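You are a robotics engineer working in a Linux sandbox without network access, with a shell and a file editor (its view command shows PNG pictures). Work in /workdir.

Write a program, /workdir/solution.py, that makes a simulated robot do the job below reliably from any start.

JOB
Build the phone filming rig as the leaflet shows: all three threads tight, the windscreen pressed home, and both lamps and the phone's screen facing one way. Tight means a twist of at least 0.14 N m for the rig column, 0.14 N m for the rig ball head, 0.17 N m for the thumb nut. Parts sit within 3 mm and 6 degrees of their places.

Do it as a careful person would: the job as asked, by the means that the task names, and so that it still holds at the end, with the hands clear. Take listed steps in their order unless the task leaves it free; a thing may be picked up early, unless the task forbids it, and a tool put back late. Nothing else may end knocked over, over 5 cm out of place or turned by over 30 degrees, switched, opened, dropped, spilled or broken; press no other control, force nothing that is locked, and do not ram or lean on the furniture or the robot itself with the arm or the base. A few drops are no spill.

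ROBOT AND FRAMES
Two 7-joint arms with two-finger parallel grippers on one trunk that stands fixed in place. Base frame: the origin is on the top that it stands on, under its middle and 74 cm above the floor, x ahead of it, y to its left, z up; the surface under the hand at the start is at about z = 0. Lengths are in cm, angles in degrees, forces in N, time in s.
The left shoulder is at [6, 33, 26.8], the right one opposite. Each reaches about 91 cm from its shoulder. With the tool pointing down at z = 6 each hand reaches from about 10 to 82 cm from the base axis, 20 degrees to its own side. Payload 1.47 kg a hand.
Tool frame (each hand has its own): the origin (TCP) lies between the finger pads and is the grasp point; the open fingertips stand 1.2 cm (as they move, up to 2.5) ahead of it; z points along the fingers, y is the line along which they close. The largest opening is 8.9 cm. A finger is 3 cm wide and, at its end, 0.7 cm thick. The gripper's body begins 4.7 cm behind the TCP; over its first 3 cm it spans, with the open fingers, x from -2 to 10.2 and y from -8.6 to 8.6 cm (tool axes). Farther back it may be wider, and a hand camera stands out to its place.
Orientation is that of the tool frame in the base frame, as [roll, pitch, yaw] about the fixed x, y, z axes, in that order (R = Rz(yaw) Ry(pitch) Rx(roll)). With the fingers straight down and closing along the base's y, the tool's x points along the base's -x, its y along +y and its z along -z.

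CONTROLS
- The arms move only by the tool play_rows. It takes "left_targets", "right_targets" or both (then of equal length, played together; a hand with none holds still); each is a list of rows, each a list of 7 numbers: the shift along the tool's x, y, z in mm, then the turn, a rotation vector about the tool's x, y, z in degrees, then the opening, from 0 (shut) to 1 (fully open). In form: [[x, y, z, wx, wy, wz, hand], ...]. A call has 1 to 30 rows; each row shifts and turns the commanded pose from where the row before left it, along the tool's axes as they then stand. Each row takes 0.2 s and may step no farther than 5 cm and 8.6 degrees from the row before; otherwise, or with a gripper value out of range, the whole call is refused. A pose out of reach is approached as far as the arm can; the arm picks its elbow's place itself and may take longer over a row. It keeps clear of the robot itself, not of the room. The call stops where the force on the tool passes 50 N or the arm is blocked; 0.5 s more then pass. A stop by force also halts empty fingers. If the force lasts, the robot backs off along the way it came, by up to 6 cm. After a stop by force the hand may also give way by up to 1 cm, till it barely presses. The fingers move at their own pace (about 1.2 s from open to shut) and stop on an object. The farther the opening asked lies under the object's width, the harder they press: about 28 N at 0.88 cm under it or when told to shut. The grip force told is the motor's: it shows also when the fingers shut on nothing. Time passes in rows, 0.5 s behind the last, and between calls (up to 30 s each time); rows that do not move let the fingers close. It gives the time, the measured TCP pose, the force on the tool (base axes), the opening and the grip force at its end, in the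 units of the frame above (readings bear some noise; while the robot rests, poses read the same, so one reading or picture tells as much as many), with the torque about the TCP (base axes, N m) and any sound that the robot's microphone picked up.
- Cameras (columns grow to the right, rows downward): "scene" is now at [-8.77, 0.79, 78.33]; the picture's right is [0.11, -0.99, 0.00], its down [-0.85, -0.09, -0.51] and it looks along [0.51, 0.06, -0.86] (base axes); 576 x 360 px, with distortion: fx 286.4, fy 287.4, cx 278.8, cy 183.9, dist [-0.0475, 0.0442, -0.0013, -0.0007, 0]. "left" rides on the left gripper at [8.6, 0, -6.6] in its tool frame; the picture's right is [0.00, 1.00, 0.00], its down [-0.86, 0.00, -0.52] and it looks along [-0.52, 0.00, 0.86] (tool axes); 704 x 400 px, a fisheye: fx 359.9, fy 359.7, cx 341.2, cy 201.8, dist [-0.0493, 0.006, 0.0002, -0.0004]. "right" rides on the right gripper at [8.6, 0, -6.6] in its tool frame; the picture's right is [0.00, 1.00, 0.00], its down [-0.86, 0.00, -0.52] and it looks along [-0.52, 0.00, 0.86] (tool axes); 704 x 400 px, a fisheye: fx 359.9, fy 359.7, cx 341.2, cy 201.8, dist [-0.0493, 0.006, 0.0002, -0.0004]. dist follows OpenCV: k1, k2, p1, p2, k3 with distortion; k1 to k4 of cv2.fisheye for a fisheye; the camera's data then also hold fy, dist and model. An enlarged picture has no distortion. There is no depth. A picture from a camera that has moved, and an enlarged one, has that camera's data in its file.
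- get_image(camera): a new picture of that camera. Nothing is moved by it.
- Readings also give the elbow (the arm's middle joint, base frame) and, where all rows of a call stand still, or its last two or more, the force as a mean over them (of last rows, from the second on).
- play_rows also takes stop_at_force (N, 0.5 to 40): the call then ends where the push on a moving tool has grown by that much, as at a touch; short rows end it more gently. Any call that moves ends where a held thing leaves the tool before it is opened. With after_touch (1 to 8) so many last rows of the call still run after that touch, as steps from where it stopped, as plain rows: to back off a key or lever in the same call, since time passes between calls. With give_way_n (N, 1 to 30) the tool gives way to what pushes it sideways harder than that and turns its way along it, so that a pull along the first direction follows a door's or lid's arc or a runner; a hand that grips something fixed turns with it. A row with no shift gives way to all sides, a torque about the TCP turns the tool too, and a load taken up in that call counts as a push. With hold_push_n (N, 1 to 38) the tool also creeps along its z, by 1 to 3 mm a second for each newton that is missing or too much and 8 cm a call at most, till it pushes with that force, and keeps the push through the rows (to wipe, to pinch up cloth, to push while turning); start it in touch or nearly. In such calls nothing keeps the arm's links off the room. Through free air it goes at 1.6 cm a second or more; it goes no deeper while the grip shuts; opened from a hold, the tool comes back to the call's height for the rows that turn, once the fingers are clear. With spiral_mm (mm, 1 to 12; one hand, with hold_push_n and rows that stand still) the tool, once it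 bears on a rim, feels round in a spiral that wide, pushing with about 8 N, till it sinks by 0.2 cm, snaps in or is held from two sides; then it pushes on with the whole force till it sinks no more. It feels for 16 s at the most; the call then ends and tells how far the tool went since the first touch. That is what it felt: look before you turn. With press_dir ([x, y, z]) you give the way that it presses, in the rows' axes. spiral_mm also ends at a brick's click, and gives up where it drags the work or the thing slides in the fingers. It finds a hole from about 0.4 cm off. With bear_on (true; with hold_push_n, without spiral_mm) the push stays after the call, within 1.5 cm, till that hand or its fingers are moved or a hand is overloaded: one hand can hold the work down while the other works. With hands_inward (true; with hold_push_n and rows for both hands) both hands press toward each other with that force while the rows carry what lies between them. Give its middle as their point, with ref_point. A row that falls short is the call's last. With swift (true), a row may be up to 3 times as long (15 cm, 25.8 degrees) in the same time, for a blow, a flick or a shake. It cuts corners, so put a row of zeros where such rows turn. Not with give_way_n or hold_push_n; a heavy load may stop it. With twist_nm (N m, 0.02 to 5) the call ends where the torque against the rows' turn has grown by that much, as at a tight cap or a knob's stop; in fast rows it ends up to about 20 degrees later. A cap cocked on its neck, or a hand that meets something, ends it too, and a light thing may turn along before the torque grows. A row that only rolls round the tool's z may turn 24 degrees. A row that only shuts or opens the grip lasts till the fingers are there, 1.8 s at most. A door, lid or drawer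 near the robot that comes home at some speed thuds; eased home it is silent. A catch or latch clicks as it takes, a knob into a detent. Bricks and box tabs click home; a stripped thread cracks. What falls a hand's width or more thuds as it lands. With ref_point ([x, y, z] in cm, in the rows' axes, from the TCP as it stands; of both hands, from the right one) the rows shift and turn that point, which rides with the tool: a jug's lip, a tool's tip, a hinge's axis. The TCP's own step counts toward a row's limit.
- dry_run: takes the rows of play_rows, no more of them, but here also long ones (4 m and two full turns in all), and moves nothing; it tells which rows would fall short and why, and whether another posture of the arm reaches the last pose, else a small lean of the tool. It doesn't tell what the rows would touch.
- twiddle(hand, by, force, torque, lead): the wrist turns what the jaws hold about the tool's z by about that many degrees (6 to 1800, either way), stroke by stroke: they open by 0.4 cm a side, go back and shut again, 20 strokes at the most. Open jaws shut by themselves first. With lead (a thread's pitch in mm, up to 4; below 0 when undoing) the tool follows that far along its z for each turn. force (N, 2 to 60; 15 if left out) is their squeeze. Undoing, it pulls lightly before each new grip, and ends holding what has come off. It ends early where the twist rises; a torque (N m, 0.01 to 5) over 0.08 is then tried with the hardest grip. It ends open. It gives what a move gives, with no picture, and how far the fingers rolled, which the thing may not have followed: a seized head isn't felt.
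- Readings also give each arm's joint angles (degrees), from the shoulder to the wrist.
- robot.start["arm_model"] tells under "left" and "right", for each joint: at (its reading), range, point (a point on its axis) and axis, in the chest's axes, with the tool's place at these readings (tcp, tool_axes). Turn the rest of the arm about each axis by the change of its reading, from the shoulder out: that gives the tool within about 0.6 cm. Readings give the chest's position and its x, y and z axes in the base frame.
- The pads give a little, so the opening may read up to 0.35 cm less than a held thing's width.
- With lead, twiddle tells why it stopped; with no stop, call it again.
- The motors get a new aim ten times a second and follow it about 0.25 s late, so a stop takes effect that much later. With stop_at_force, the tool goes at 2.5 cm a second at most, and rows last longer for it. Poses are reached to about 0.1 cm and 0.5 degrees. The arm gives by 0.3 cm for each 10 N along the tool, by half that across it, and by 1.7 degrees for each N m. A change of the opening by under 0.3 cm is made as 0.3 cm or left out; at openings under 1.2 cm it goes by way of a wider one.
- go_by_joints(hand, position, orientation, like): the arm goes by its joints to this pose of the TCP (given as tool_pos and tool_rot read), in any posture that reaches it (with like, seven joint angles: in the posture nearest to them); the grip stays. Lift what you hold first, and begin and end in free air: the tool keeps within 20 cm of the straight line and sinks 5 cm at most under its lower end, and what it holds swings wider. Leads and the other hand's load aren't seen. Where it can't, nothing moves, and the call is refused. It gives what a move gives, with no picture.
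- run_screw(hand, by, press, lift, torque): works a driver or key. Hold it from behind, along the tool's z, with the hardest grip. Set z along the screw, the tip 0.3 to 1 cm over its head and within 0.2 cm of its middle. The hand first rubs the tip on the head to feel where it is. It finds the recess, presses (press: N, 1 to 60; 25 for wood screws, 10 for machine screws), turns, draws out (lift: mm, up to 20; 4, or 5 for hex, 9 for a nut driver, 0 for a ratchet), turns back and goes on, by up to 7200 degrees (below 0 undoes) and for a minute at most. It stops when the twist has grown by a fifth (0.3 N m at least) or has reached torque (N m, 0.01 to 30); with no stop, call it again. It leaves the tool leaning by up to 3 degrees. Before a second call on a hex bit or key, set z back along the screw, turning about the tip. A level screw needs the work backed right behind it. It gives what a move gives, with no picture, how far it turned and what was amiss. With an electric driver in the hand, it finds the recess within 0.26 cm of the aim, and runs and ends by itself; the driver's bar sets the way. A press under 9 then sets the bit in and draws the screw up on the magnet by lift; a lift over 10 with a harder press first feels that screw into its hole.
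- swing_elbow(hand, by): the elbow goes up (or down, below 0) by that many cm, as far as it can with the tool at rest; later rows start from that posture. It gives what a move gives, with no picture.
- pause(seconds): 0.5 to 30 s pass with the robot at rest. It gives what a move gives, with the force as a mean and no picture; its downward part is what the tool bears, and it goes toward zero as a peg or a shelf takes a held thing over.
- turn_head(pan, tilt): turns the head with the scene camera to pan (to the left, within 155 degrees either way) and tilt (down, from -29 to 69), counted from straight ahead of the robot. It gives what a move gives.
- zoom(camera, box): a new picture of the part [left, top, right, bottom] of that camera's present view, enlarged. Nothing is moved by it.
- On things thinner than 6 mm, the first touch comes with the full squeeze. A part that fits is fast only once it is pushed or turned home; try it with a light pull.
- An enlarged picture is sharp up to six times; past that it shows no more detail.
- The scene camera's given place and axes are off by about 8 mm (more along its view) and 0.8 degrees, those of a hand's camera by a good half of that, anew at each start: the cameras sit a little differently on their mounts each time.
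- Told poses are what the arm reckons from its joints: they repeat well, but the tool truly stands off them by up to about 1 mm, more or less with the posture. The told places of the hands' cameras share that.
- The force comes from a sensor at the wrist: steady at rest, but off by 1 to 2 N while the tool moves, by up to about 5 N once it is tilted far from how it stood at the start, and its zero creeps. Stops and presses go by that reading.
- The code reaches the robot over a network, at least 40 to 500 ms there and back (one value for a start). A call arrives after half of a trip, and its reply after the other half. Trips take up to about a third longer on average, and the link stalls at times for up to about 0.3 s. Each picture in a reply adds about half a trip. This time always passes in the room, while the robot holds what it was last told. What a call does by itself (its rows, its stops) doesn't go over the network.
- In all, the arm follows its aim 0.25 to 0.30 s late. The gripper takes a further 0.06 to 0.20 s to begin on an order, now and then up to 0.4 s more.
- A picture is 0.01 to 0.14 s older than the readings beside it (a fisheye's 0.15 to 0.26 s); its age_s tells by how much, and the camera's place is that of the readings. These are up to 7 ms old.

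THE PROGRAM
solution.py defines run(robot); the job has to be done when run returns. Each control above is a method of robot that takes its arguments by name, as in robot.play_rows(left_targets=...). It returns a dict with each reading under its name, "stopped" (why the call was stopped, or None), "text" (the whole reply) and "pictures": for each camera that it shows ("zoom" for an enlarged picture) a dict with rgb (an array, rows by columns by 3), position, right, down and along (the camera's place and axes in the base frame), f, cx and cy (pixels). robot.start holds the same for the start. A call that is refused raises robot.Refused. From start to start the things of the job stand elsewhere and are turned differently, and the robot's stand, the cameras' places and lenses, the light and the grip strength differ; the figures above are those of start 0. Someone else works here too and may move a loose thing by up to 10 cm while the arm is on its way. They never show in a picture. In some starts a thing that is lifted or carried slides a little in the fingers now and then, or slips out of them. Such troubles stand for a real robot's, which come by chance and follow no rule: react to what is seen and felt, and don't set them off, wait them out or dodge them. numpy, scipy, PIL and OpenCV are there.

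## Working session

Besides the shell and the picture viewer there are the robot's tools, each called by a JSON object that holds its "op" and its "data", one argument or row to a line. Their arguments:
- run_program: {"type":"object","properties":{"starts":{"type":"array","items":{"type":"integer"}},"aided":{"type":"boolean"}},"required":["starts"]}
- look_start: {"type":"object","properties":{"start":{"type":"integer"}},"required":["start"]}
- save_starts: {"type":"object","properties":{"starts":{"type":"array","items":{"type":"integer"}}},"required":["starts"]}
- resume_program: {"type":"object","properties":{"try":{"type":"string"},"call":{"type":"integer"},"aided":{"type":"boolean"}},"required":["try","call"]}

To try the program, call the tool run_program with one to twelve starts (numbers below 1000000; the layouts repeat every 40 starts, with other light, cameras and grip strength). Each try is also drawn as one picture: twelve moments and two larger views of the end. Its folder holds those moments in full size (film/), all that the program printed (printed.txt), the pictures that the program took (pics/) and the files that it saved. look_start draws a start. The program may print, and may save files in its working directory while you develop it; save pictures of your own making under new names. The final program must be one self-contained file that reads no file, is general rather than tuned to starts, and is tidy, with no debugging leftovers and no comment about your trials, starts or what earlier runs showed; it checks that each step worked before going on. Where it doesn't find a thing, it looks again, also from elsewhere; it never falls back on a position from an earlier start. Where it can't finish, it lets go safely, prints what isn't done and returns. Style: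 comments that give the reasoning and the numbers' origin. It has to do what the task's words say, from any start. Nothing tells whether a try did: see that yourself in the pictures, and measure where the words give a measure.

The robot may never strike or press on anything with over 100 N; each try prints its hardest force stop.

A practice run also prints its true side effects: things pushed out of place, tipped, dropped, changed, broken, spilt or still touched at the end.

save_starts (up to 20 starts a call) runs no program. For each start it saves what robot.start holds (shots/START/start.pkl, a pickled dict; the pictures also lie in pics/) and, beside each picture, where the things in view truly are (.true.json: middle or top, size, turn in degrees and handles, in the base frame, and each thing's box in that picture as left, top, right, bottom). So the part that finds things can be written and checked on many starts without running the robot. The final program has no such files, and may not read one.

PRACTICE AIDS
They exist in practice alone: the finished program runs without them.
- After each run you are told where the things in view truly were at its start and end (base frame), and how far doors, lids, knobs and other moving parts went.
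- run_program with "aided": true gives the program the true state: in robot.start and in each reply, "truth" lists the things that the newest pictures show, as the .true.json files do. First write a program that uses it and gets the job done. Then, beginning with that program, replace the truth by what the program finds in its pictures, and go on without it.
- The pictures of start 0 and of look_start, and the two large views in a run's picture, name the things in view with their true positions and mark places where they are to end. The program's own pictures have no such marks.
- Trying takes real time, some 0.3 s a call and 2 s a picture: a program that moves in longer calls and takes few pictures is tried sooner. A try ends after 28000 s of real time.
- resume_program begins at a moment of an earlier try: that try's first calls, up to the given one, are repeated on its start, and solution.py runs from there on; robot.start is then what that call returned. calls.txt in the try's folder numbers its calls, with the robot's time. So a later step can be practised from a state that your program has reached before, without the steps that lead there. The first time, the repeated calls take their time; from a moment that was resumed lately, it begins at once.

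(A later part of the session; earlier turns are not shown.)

```bash
cd /workdir && ls -la . src dev && wc -l src/*.py dev/*.py
```

```text
.:
total 104
drwxr-xr-x  8 agent agent  4096 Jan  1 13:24 .
drwxr-xr-x 22 root  root   4096 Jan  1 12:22 ..
drwxr-xr-x  2 agent agent  4096 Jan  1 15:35 dev
drwxr-xr-x  2 agent agent  4096 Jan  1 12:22 pics
drwxr-xr-x 19 agent agent  4096 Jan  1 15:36 runs
drwxr-xr-x 42 agent agent  4096 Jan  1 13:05 shots
-rw-r--r--  1 agent agent 68456 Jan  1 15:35 solution.py
drwxr-xr-x  2 agent agent  4096 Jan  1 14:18 src
drwxr-xr-x  3 agent agent  4096 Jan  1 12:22 start0

dev:
total 15772
drwxr-xr-x 2 agent agent    4096 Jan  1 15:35 .
drwxr-xr-x 8 agent agent    4096 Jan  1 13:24 ..
-rw-r--r-- 1 agent agent   56495 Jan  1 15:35 S.py
-rw-r--r-- 1 agent agent   91100 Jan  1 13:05 allT.pkl
-rw-r--r-- 1 agent agent    4669 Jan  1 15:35 blob.py
-rwxr-xr-x 1 agent agent     123 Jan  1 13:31 build.sh
-rwxr-xr-x 1 agent agent     242 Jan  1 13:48 ck.sh
-rw-r--r-- 1 agent agent    4058 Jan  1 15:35 devlib.py
-rw-r--r-- 1 agent agent     897 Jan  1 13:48 e1.py
-rw-r--r-- 1 agent agent    1219 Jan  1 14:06 e2.py
-rw-r--r-- 1 agent agent     660 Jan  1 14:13 e3.py
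-rw-r--r-- 1 agent agent    2696 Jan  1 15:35 e4.py
-rw-r--r-- 1 agent agent     538 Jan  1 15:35 e5.py
-rw-r--r-- 1 agent agent    2431 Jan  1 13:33 exp_data.py
-rw-r--r-- 1 agent agent    2020 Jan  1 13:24 exp_present.py
-rw-r--r-- 1 agent agent     869 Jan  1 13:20 grid.py
-rw-r--r-- 1 agent agent     965 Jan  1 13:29 grid2.py
-rw-r--r-- 1 agent agent    2617 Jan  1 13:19 kin0.py
-rw-r--r-- 1 agent agent    1103 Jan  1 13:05 layouts.py
-rw-r--r-- 1 agent agent     890 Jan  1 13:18 leafchk.py
-rw-r--r-- 1 agent agent    3328 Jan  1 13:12 lib0.py
-rw-r--r-- 1 agent agent 3484284 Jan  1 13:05 m0.png
-rw-r--r-- 1 agent agent 3714625 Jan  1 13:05 m1.png
-rw-r--r-- 1 agent agent 3322941 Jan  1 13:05 m2.png
-rw-r--r-- 1 agent agent 1117361 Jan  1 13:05 m3.png
-rw-r--r-- 1 agent agent     810 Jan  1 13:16 mont.py
-rw-r--r-- 1 agent agent     475 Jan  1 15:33 offl.py
-rw-r--r-- 1 agent agent    1358 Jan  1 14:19 pv.py
-rw-r--r-- 1 agent agent    4303 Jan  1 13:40 shapefit.py
-rw-r--r-- 1 agent agent       0 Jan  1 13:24 short.py
-rw-r--r-- 1 agent agent    1043 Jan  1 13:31 t1.py
-rw-r--r-- 1 agent agent    1374 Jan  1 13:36 t2.py
-rw-r--r-- 1 agent agent     896 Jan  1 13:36 t3.py
-rw-r--r-- 1 agent agent    2999 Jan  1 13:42 t4.py
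-rw-r--r-- 1 agent agent     934 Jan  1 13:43 t5.py
-rw-r--r-- 1 agent agent     965 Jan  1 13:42 t6.py
-rw-r--r-- 1 agent agent    1143 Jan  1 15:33 t7.py
-rw-r--r-- 1 agent agent  377979 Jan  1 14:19 v.png
-rw-r--r-- 1 agent agent 1245398 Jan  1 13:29 v1.png
-rw-r--r-- 1 agent agent 2588374 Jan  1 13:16 v2.png
-rw-r--r-- 1 agent agent    1018 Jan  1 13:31 vis.py

src:
total 80
drwxr-xr-x 2 agent agent  4096 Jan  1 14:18 .
drwxr-xr-x 8 agent agent  4096 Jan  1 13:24 ..
-rw-r--r-- 1 agent agent  2453 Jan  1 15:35 00_head.py
-rw-r--r-- 1 agent agent  5027 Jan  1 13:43 10_shape.py
-rw-r--r-- 1 agent agent  3245 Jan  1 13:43 15_parts.py
-rw-r--r-- 1 agent agent 11471 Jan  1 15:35 20_fit.py
-rw-r--r-- 1 agent agent 20036 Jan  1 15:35 30_arm.py
-rw-r--r-- 1 agent agent  1853 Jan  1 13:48 40_calib.py
-rw-r--r-- 1 agent agent  6066 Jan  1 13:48 45_grips.py
-rw-r--r-- 1 agent agent  4825 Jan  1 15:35 60_handle.py
-rw-r--r-- 1 agent agent  1519 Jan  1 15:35 65_mount.py
    90 src/00_head.py
    94 src/10_shape.py
    51 src/15_parts.py
   231 src/20_fit.py
   397 src/30_arm.py
    34 src/40_calib.py
   119 src/45_grips.py
   115 src/60_handle.py
    40 src/65_mount.py
  1171 dev/S.py
     1 dev/blob.py
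    60 dev/devlib.py
    14 dev/e1.py
    17 dev/e2.py
    14 dev/e3.py
    37 dev/e4.py
    10 dev/e5.py
    44 dev/exp_data.py
    30 dev/exp_present.py
    18 dev/grid.py
    19 dev/grid2.py
    42 dev/kin0.py
    20 dev/layouts.py
    19 dev/leafchk.py
    62 dev/lib0.py
    16 dev/mont.py
     9 dev/offl.py
    22 dev/pv.py
    67 dev/shapefit.py
     0 dev/short.py
    15 dev/t1.py
    22 dev/t2.py
    12 dev/t3.py
    38 dev/t4.py
    14 dev/t5.py
    14 dev/t6.py
    14 dev/t7.py
    17 dev/vis.py
  3009 total
```

```bash
cd /workdir && cat src/00_head.py src/10_shape.py src/15_parts.py
```

```text
"""Builds the phone filming rig of the leaflet.

Every part has a small solid model.  The hand cameras are calibrated on the rig's base, the parts are
found by matching the models' outlines, and each part is measured again just before it is gripped,
in the fingers above its place, and once it has been let go.  Lengths are in cm, angles in degrees.
"""
import functools
import itertools
import math

import cv2
import numpy as np
from scipy.optimize import least_squares
from scipy.spatial import ConvexHull
from scipy.spatial.transform import Rotation

UP = np.array([0.0, 0.0, 1.0])


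# ---------------------------------------------------------------- poses, as 4 x 4 matrices

def pose(p=(0, 0, 0), R=None):
    T = np.eye(4)
    T[:3, 3] = p
    if R is not None:
        T[:3, :3] = R
    return T


def shift(x=0.0, y=0.0, z=0.0):
    return pose((x, y, z))


def turn(axis, degrees):
    """A turn about 'x', 'y', 'z' or a vector."""
    a = np.eye(3)["xyz".index(axis)] if isinstance(axis, str) else unit(axis)
    return pose(R=Rotation.from_rotvec(a * degrees, degrees=True).as_matrix())


def inv(T):
    return pose(-T[:3, :3].T @ T[:3, 3], T[:3, :3].T)


def apply(T, points):
    return np.asarray(points, float) @ T[:3, :3].T + T[:3, 3]


def unit(v):
    v = np.asarray(v, float)
    return v / np.maximum(np.linalg.norm(v, axis=-1, keepdims=True), 1e-12)


def twist_pose(v):
    """The pose for a shift and a rotation vector (radians)."""
    return pose(v[:3], Rotation.from_rotvec(v[3:]).as_matrix())


def pose_twist(T):
    return np.concatenate([T[:3, 3], Rotation.from_matrix(T[:3, :3]).as_rotvec()])


def apart(A, B):
    """Distance and angle between two poses."""
    v = pose_twist(inv(A) @ B)
    return np.linalg.norm(v[:3]), math.degrees(np.linalg.norm(v[3:]))


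def lean(T):
    """Angle between a pose's z axis and the vertical."""
    return math.degrees(math.acos(np.clip(T[2, 2], -1, 1)))


def heading(v):
    return math.degrees(math.atan2(v[1], v[0]))


def wrap(degrees, period=360.0):
    return (degrees + period / 2) % period - period / 2


def upright(T):
    """The pose turned the shortest way, about its origin, till its z axis is vertical."""
    axis = np.cross(T[:3, 2], UP)
    if np.linalg.norm(axis) < 1e-9:
        axis = T[:3, 0]
    return pose(T[:3, 3], turn(axis, lean(T))[:3, :3] @ T[:3, :3])


# Fingers down and closing along y, with the hand's camera on the +x side.
DOWN = turn("x", 180)


# ---------------------------------------------------------------- solid models

def box(x, y, z, bevel=0.0):
    """Corners of a box.  Each extent is (low, high) or a half width; edges may be bevelled."""
    lo, hi = np.array([e if np.ndim(e) else (-e, e) for e in (x, y, z)], float).T
    signs = np.array(list(itertools.product((-1, 1), repeat=3)))
    inner = (lo + hi) / 2 + signs * ((hi - lo) / 2 - bevel)
    if not bevel:
        return inner
    ways = unit([w for w in itertools.product((0, 1), repeat=3) if 0 < sum(w) < 3])
    return np.concatenate([inner + signs * w * bevel for w in ways])


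def lathe(*profile, sides=32):
    """Corners of a body of revolution about z, from (z, radius) pairs."""
    a = np.arange(sides) * 2 * np.pi / sides
    grow = 2 / (1 + np.cos(np.pi / sides))  # the polygon then has the circle's mean radius
    return np.concatenate([np.c_[r * grow * np.cos(a), r * grow * np.sin(a), np.full(sides, z)]
                           for z, r in profile])


class Shape:
    """A union of convex pieces, each given as (colour, corners).  An `unseen` one is only an obstacle."""

    def __init__(self, *pieces, unseen=None):
        self.colours = [colour for colour, _ in pieces]
        self.corners = [np.asarray(c, float) for _, c in pieces]
        self.all_corners = np.concatenate(self.corners)
        self.planes, self.balls, self.triangles = [], [], []
        ends, faces, owner = [], [], []
        for k, c in enumerate(self.corners):
            hull = ConvexHull(c)
            self.planes.append(np.unique(hull.equations.round(5), axis=0))
            middle = (c.min(0) + c.max(0)) / 2
            self.balls.append((middle, np.linalg.norm(c - middle, axis=1).max()))
            self.triangles.append(c[hull.simplices])
            for v in range(3):
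                other = hull.neighbors[:, v]
                bent = (hull.equations[:, :3] * hull.equations[other, :3]).sum(1) < 0.99999
                keep = bent & (np.arange(len(other)) < other)
                ends.append(c[np.delete(hull.simplices, v, 1)[keep]])
                faces.append(np.stack([hull.equations[keep], hull.equations[other[keep]]], 1))
                owner.append(np.full(keep.sum(), k))
        self.ends, self.faces, self.owner = map(np.concatenate, (ends, faces, owner))
        if unseen is not None:
            self.triangles.append(unseen[ConvexHull(unseen).simplices])
        self.sharp = (self.faces[:, 0, :3] * self.faces[:, 1, :3]).sum(1) < 0.5
        self.middle = (self.all_corners.min(0) + self.all_corners.max(0)) / 2
        self.radius = np.linalg.norm(self.all_corners - self.middle, axis=1).max()
        self._cloud = None

    def cloud(self):
        """Points on the surface, close enough together that no finger fits between them."""
        if self._cloud is None:
            gap = 0.5 if self.radius < 20 else 1.5
            points = []
            for a, b, c in np.concatenate(self.triangles):
                n = int(max(np.linalg.norm(b - a), np.linalg.norm(c - a)) / gap) + 1
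                i, j = np.nonzero(np.add.outer(np.arange(n + 1), np.arange(n + 1)) <= n)
                points.append(a + np.outer(i / n, b - a) + np.outer(j / n, c - a))
            points = np.concatenate([self.all_corners] + points)
            self._cloud = points[np.unique((points / gap).round(), axis=0, return_index=True)[1]]
        return self._cloud

    def contour(self, eye, gap, creases):
        """Points, directions and pieces of the edges that an eye would see on each piece alone."""
        front = self.faces[..., :3] @ eye + self.faces[..., 3] > 0
        rim = front[:, 0] != front[:, 1]
        use = rim | (front.all(1) & self.sharp & creases)
        a, b = self.ends[use, 0], self.ends[use, 1]
        seen = np.linalg.norm(np.cross(b - a, unit(a - eye)), axis=1)
        total = np.concatenate([[0], np.cumsum(seen)])
        at = np.arange(gap / 2, total[-1], gap)
        k = np.searchsorted(total, at) - 1
        points = a[k] + (b - a)[k] * ((at - total[k]) / seen[k])[:, None]
        return points, unit(b - a)[k], self.owner[use][k], rim[use][k]

    def cast(self, eye, rays):
        """How far each ray runs to the shape (inf for a miss), and which piece it meets."""
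        depth, piece = np.full(len(rays), np.inf), np.full(len(rays), -1)
        for k, (planes, (middle, radius)) in enumerate(zip(self.planes, self.balls)):
            to = middle - eye
            near = np.nonzero(to @ to - np.maximum(rays @ to, 0) ** 2 < radius ** 2)[0]
            if not len(near):
                continue
            slope = rays[near] @ planes[:, :3].T
            t = -(planes[:, :3] @ eye + planes[:, 3]) / np.where(abs(slope) < 1e-12, 1e-12, slope)
            enter = np.where(slope < 0, t, -np.inf).max(1)
            leave = np.where(slope < 0, np.inf, t).min(1)
            hit = (enter < leave) & (enter > 0) & (enter < depth[near] - 1e-4)
            depth[near[hit]], piece[near[hit]] = enter[hit], k
        return depth, piece


# ---------------------------------------------------------------- the parts
#
# All sizes were measured on close pictures of the parts.  A part's z axis points up on the finished
# rig and starts at its underside; the lamps, the cradle and the phone face -y.

def both_sides(corners):
    return ("black", corners), ("black", corners * [-1, 1, 1])


def stud(low, high, radius):
    return "steel", lathe((low, radius), (high - 0.1, radius), (high, radius - 0.1), sides=16)


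FOOT = ("black", box(1.3, 1.3, (0, 1.7), 0.05))  # its square socket takes a peg
PEGS = (-14.5, -6.4, 6.4, 14.5)
BALL_HEAD = (("black", lathe((0, 1.66), (0.08, 1.75), (3.1, 1.75), (3.63, 1.33))),
             ("steel", lathe((3.5, 1.18), (3.9, 1.18), (4.3, 1.04), (4.62, 0.77), (4.83, 0.42), sides=24)),
             ("steel", lathe((4.83, 0.42), (5.35, 0.42), sides=16)),
             ("black", lathe((5.35, 1.9), (5.45, 1.98), (6.05, 1.98), (6.15, 1.9))), stud(6.15, 7.9, 0.28))
SHAPES = {
    "base": Shape(("black", lathe((0, 6.9), (0.1, 7.0), (1.27, 7.0), (1.6, 6.65), sides=96)),
                  ("black", lathe((1.6, 1.5), (2.0, 1.5))), stud(2.0, 2.7, 0.39)),
    "column": Shape(("black", lathe((0, 1.2), (0.05, 1.24), (0.9, 1.24))),
                    ("steel", lathe((0.9, 1.2), (6.0, 1.2))), stud(6.0, 6.7, 0.39)),
    # The ball head's side knob may point anywhere, so it is kept clear of but not matched.
    "ball head": Shape(*BALL_HEAD, unseen=lathe((1.4, 2.95), (2.8, 2.95))),
    "bar": Shape(("steel", box(16.2, 1.4, (0, 1.2), 0.05)),
                 *[("brass", np.concatenate([box(0.5, 0.5, (1.2, 2.22)), box(0.35, 0.35, (1.2, 2.4))]) + [x, 0, 0])
                   for x in PEGS]),
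    "nut": Shape(("brass", lathe((0, 0.68), (0.06, 0.75), (0.75, 0.75))),
                 ("blue", lathe((0.75, 0.7), (0.88, 1.17), (1.97, 1.17), (2.1, 0.85)))),
    "lamp": Shape(FOOT, ("black", box(2.9, (-1.0, 1.2), (1.7, 6.7), 0.12)),
                  *both_sides(box((2.6, 2.9), (-1.6, -1.0), (2.0, 6.7), 0.04)),
                  *both_sides(box((2.2, 2.6), (-1.6, -1.4), (2.0, 6.6))),
                  ("black", box(2.9, (-1.6, -1.0), (1.7, 2.0), 0.04)),
                  ("white", box(2.4, (-1.02, -0.98), (2.3, 6.25)))),
    "cradle": Shape(FOOT, ("black", box(4.05, (-0.68, 0.9), (1.7, 2.2), 0.08)),
                    ("black", box(4.05, (0.48, 0.9), (2.2, 7.0), 0.1)),
                    *both_sides(box((3.66, 4.05), (-0.68, 0.48), (2.2, 6.2), 0.04)),
                    *both_sides(box((3.15, 3.66), (-0.68, -0.48), (2.2, 6.05)))),
    "microphone": Shape(FOOT, ("black", lathe((1.7, 0.95), (5.2, 0.95))),
                        ("steel", lathe((5.2, 0.95), (7.3, 0.95), (7.6, 0.72)))),
    "windscreen": Shape(("red", lathe((0, 1.7), (3.15, 1.7), (3.83, 1.58), (4.39, 1.18), (4.7, 0.47)))),
    "phone": Shape(("teal", np.concatenate([
        apply(shift(x, 0, z) @ turn("x", 90), lathe((-0.43, 0.7), (-0.31, 0.8), (0.31, 0.8), (0.43, 0.7), sides=16))
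        for x in (-2.8, 2.8) for z in (0.8, 14.0)]))),
    **{colour + " filter": Shape((colour, np.concatenate([box(2.55, 0.15, (0.12, 4.7)), box(2.43, 0.07, (0, 4.7))])),
                                 (colour, box(1.1, 0.15, (4.7, 6.4)))) for colour in ("white", "orange")},
}
```

```bash
cd /workdir && cat src/20_fit.py
```

```text
# ---------------------------------------------------------------- measuring a pose in a picture

class Body:
    """A shape at a pose."""

    def __init__(self, shape, T):
        self.shape, self.T = shape, T

    def middle(self):
        return apply(self.T, self.shape.middle)

    def cloud(self):
        return apply(self.T, self.shape.cloud())


def joined(bodies):
    """Several bodies as one, at the first one's pose."""
    T = bodies[0].T
    return Body(Shape(*[(colour, apply(inv(T) @ b.T, c)) for b in bodies
                        for colour, c in zip(b.shape.colours, b.shape.corners)]), T)


class View:
    """An enlarged picture, which has no distortion.  `mount` corrects the camera's told pose."""

    def __init__(self, picture, mount, gripper=None):
        axes = np.column_stack([picture[k] for k in ("right", "down", "along")])
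        self.told = pose(picture["position"], Rotation.from_matrix(axes).as_matrix())
        self.T = self.told @ mount
        self.f, self.centre = picture["f"], np.array([picture["cx"], picture["cy"]])
        self.rgb = picture["rgb"].astype(np.float32)
        self.smooth = cv2.GaussianBlur(self.rgb, (0, 0), 0.8)
        self.size = np.array(self.rgb.shape[1::-1])
        self.gripper = gripper

    @property
    def eye(self):
        return self.T[:3, 3]

    def project(self, points):
        c = (points - self.eye) @ self.T[:3, :3]
        return c[..., :2] / np.maximum(c[..., 2:], 1e-3) * self.f + self.centre

    def rays(self, uv):
        c = (uv - self.centre) / self.f
        return unit(np.concatenate([c, np.ones(c.shape[:-1] + (1,))], -1)) @ self.T[:3, :3].T

    def at_height(self, uv, z):
        rays = self.rays(np.asarray(uv, float))
        return self.eye + rays * (z - self.eye[2]) / np.minimum(rays[..., 2:], -1e-3)

    def inside(self, uv, margin=0):
        return ((uv >= margin) & (uv < self.size - 1 - margin)).all(-1)

    def scale(self, point):
        """Pixels to the cm at a point."""
        return self.f / max((point - self.eye) @ self.T[:3, 2], 1.0)

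    def cast(self, uv, bodies):
        """For each pixel: the distance to the nearest body, its index (-1 for none) and its piece."""
        rays = self.rays(uv)
        depth, which, piece = np.full(len(uv), np.inf), np.full(len(uv), -1), np.full(len(uv), -1)
        for i, body in enumerate(bodies):
            to = body.middle() - self.eye
            if not (to @ to - np.maximum(rays @ to, 0) ** 2 < body.shape.radius ** 2).any():
                continue
            d, k = body.shape.cast(apply(inv(body.T), self.eye), rays @ body.T[:3, :3])
            nearer = d < depth - 1e-4
            depth[nearer], which[nearer], piece[nearer] = d[nearer], i, k[nearer]
        return depth, which, piece


class Edges:
    """A body's visible edges in a view, and how strongly the picture shows an edge across each."""

    STEP = 0.5  # pixels between two samples across an edge

    def __init__(self, view, body, others, reach):
        self.view, shape = view, body.shape
        scale = view.scale(body.middle())
        gap = max(5.0 / scale, 0.08)
        points, along, owner, rim = shape.contour(apply(inv(body.T), view.eye), gap, True)
        world = apply(body.T, points)
        uv = view.project(world)
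        keep = view.inside(uv, 4)
        points, along, owner, rim, world, uv = (a[keep] for a in (points, along, owner, rim, world, uv))
        tangent = unit(view.project(apply(body.T, points + 0.01 * along)) - uv)
        normal = tangent[:, ::-1] * [1, -1]

        # A ray on either side of an edge tells whether it is hidden, and what it stands out against.
        scene = [body] + list(others) + ([view.gripper] if view.gripper else [])
        depth, which, piece = (a.reshape(2, -1) for a in
                               view.cast(np.concatenate([uv - normal, uv + normal]), scene))
        own = (which == 0) & (piece == owner)
        outer, n = np.where(own[1] & ~own[0], 0, 1), np.arange(len(uv))
        normal = normal * (2 * outer - 1)[:, None]
        behind = depth[outer, n] - np.linalg.norm(world - view.eye, axis=1)
        colour = np.array([shape.colours[k] for k in owner], dtype=object)
        against = np.array([scene[i].shape.colours[k] if i >= 0 else "table"
                            for i, k in zip(which[outer, n], piece[outer, n])], dtype=object)
        alike = colour == against
        keep = (np.where(rim, own[0] != own[1], own.all(0)) & (behind > -0.15) & (against != "gripper")
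                & ~(rim & alike & (behind < 0.3)))
        self.points, self.uv, self.normal = points[keep], uv[keep], normal[keep]
        self.colour, self.owner = colour[keep], owner[keep]
        # Edges between faces of one colour show only by their shading, if at all.
        self.sure = ~alike[keep]
        self.weight = np.where(self.sure, 1.0, 0.3)

        half = int(max(reach * scale, 3) / self.STEP) + 4
        self.offsets = np.arange(-half, half + 1) * self.STEP
        self.tolerance = max(1.2, 0.03 * scale)  # pixels; the models are good to 0.3 mm
        self.strength = np.zeros((len(self.uv), len(self.offsets)), np.float32)
        if len(self.uv):
            self._read(tangent[keep], against[keep])

    def _read(self, tangent, against):
        across = self.uv[:, None] + self.offsets[:, None] * self.normal[:, None]
        profile = sum(cv2.remap(self.view.smooth, (across + s * tangent[:, None]).astype(np.float32), None,
                                cv2.INTER_LINEAR, borderMode=cv2.BORDER_REPLICATE) for s in (-2, 0, 2)) / 3
        step = np.zeros_like(profile)
        step[:, 2:-2] = profile[:, 4:] - profile[:, :-4]
        self.slope = np.linalg.norm(step, axis=2)
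        level = profile.mean(2)
        contrast = self.slope / (level + 25)  # relative, so that it holds in any light
        # Black plastic is darker than whatever else there is.
        dark = (self.colour == "black").astype(float) - (against == "black")
        contrast *= np.where(dark[:, None] * step.sum(2) < 0, 0.25, 1.0)
        peak = np.zeros(contrast.shape, bool)
        peak[:, 1:-1] = (self.slope[:, 1:-1] >= self.slope[:, :-2]) & (self.slope[:, 1:-1] > self.slope[:, 2:])
        # Grain and soft shadows stay under a contrast of 0.05; from 0.25 on an edge is plain.
        self.strength = (peak * np.clip((contrast - 0.05) / 0.2, 0, 1) ** 0.5).astype(np.float32)

    def misfit(self, T):
        """How far the edges move across themselves when the body takes this pose."""
        return ((self.view.project(apply(T, self.points)) - self.uv) * self.normal).sum(1)

    def nearest(self, at, width):
        """Place and strength of the picture's edge that best explains each offset."""
        gain = self.strength * np.exp(-0.5 * ((self.offsets - at[:, None]) / width) ** 2)
        k = gain.argmax(1).clip(1, len(self.offsets) - 2)
        n = np.arange(len(k))
        if not len(k):
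            return at, at
        a, b, c = (self.slope[n, k + d] for d in (-1, 0, 1))
        top = np.clip(0.5 * (a - c) / np.minimum(a - 2 * b + c, -1e-6), -1, 1)
        return self.offsets[k] + top * self.STEP, self.strength[n, k]


def jacobian(function, n):
    return np.stack([(function(1e-4 * e) - function(-1e-4 * e)) / 2e-4 for e in np.eye(n)], 1)


class Fit:
    """The pose of a body that puts its edges on those in some views.

    It may leave its present pose by about `sigma`: three shifts (cm) and three turns (degrees) in
    the axes of `frame`.  `quality` is the share of the outline that the pictures then confirm, and
    `newest` that share for the last picture alone.
    """

    def __init__(self, views, body, others, frame, sigma):
        self.start, self.frame = body.T, frame
        self.sigma = np.concatenate([sigma[:3], np.radians(sigma[3:])])
        moved, x = Body(body.shape, body.T), np.zeros(6)
        size = np.linalg.norm(body.middle() - frame[:3, 3]) + body.shape.radius
        reach = min(2.2 * math.hypot(self.sigma[:3].max(), self.sigma[3:].max() * size), 2.0)
        for stage, r in enumerate((reach, max(reach / 4, 0.12), 0.08)):
            self.edges = [Edges(v, moved, others, r) for v in views]
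            self.count = sum(e.sure.sum() for e in self.edges)
            if self.count < 12:
                self.T, self.quality, self.newest, self.spread = body.T, 0.0, 0.0, self.sigma
                return
            base = x
            J = np.concatenate([jacobian(lambda d: e.misfit(self._pose(base + d)), 6) for e in self.edges])
            if stage < 2:
                x = base + self._search(J, base, 1.0 if stage == 0 else 0.3)
            x = self._polish(J, base, x)
            moved.T = self._pose(x)
        self.T, self.moved = moved.T, x * self.sigma

    def _pose(self, x):
        return self.frame @ twist_pose(x * self.sigma) @ inv(self.frame) @ self.start

    def _split(self, values):
        return zip(self.edges, np.split(values, np.cumsum([len(e.uv) for e in self.edges])[:-1], axis=-1))

    def _search(self, J, base, spread):
        """Cross-entropy search, first on blurred edges, so that a wrong edge nearby is no trap."""
        rng = np.random.default_rng(0)
        mean, cov = np.zeros(6), np.eye(6) * spread ** 2
        for _ in range(6):
            tries = rng.multivariate_normal(mean, cov, 500)
            tries[0], tries[1] = mean, 0
            score = -0.003 * ((base + tries) ** 2).sum(1) * self.count
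            for e, at in self._split(tries @ J.T):
                if not len(e.uv):
                    continue
                width = max(0.3 * at.std(0).mean(), e.tolerance) / e.STEP
                blurred = e.strength.copy()
                for d in range(1, min(int(2 * width) + 1, blurred.shape[1])):
                    fade = math.exp(-0.5 * (d / width) ** 2)
                    np.maximum(blurred[:, d:], fade * e.strength[:, :-d], out=blurred[:, d:])
                    np.maximum(blurred[:, :-d], fade * e.strength[:, d:], out=blurred[:, :-d])
                blurred[:, [0, -1]] = 0
                k = ((at - e.offsets[0]) / e.STEP).round().astype(int).clip(0, blurred.shape[1] - 1)
                score += blurred[np.arange(len(e.uv)), k] @ e.weight
            best = tries[np.argsort(-score)[:30]]
            mean, cov = best.mean(0), 1.3 * np.cov(best.T) + 1e-8 * np.eye(6)
        return best[0]

    def _polish(self, J, base, x):
        """Gauss-Newton steps toward the nearest edges."""
        for width in (3, 2, 1.5, 1, 1):
            miss, weight, good = [], [], []
            for e, at in self._split(J @ (x - base)):
                place, strength = e.nearest(at, width * e.tolerance)
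                r = (place - at) / e.tolerance
                miss.append(place - at)
                # Neighbouring samples share their errors: each counts as if 1.5 tolerances off.
                weight.append(e.weight * strength / (1 + (r / width) ** 2) ** 2 / (1.5 * e.tolerance) ** 2)
                good.append((np.minimum(2 * strength, 1) * (abs(r) < 1.5))[e.sure])
            miss, weight = np.concatenate(miss), np.concatenate(weight)
            H = J.T @ (J * weight[:, None]) + np.eye(6)
            x = x + np.linalg.solve(H, J.T @ (weight * miss) - x)
        self.quality = float(np.concatenate(good).mean())
        self.newest = float(good[-1].mean()) if len(good[-1]) >= 12 else self.quality
        self.spread = np.sqrt(np.diag(np.linalg.inv(H))) * self.sigma
        return x
```

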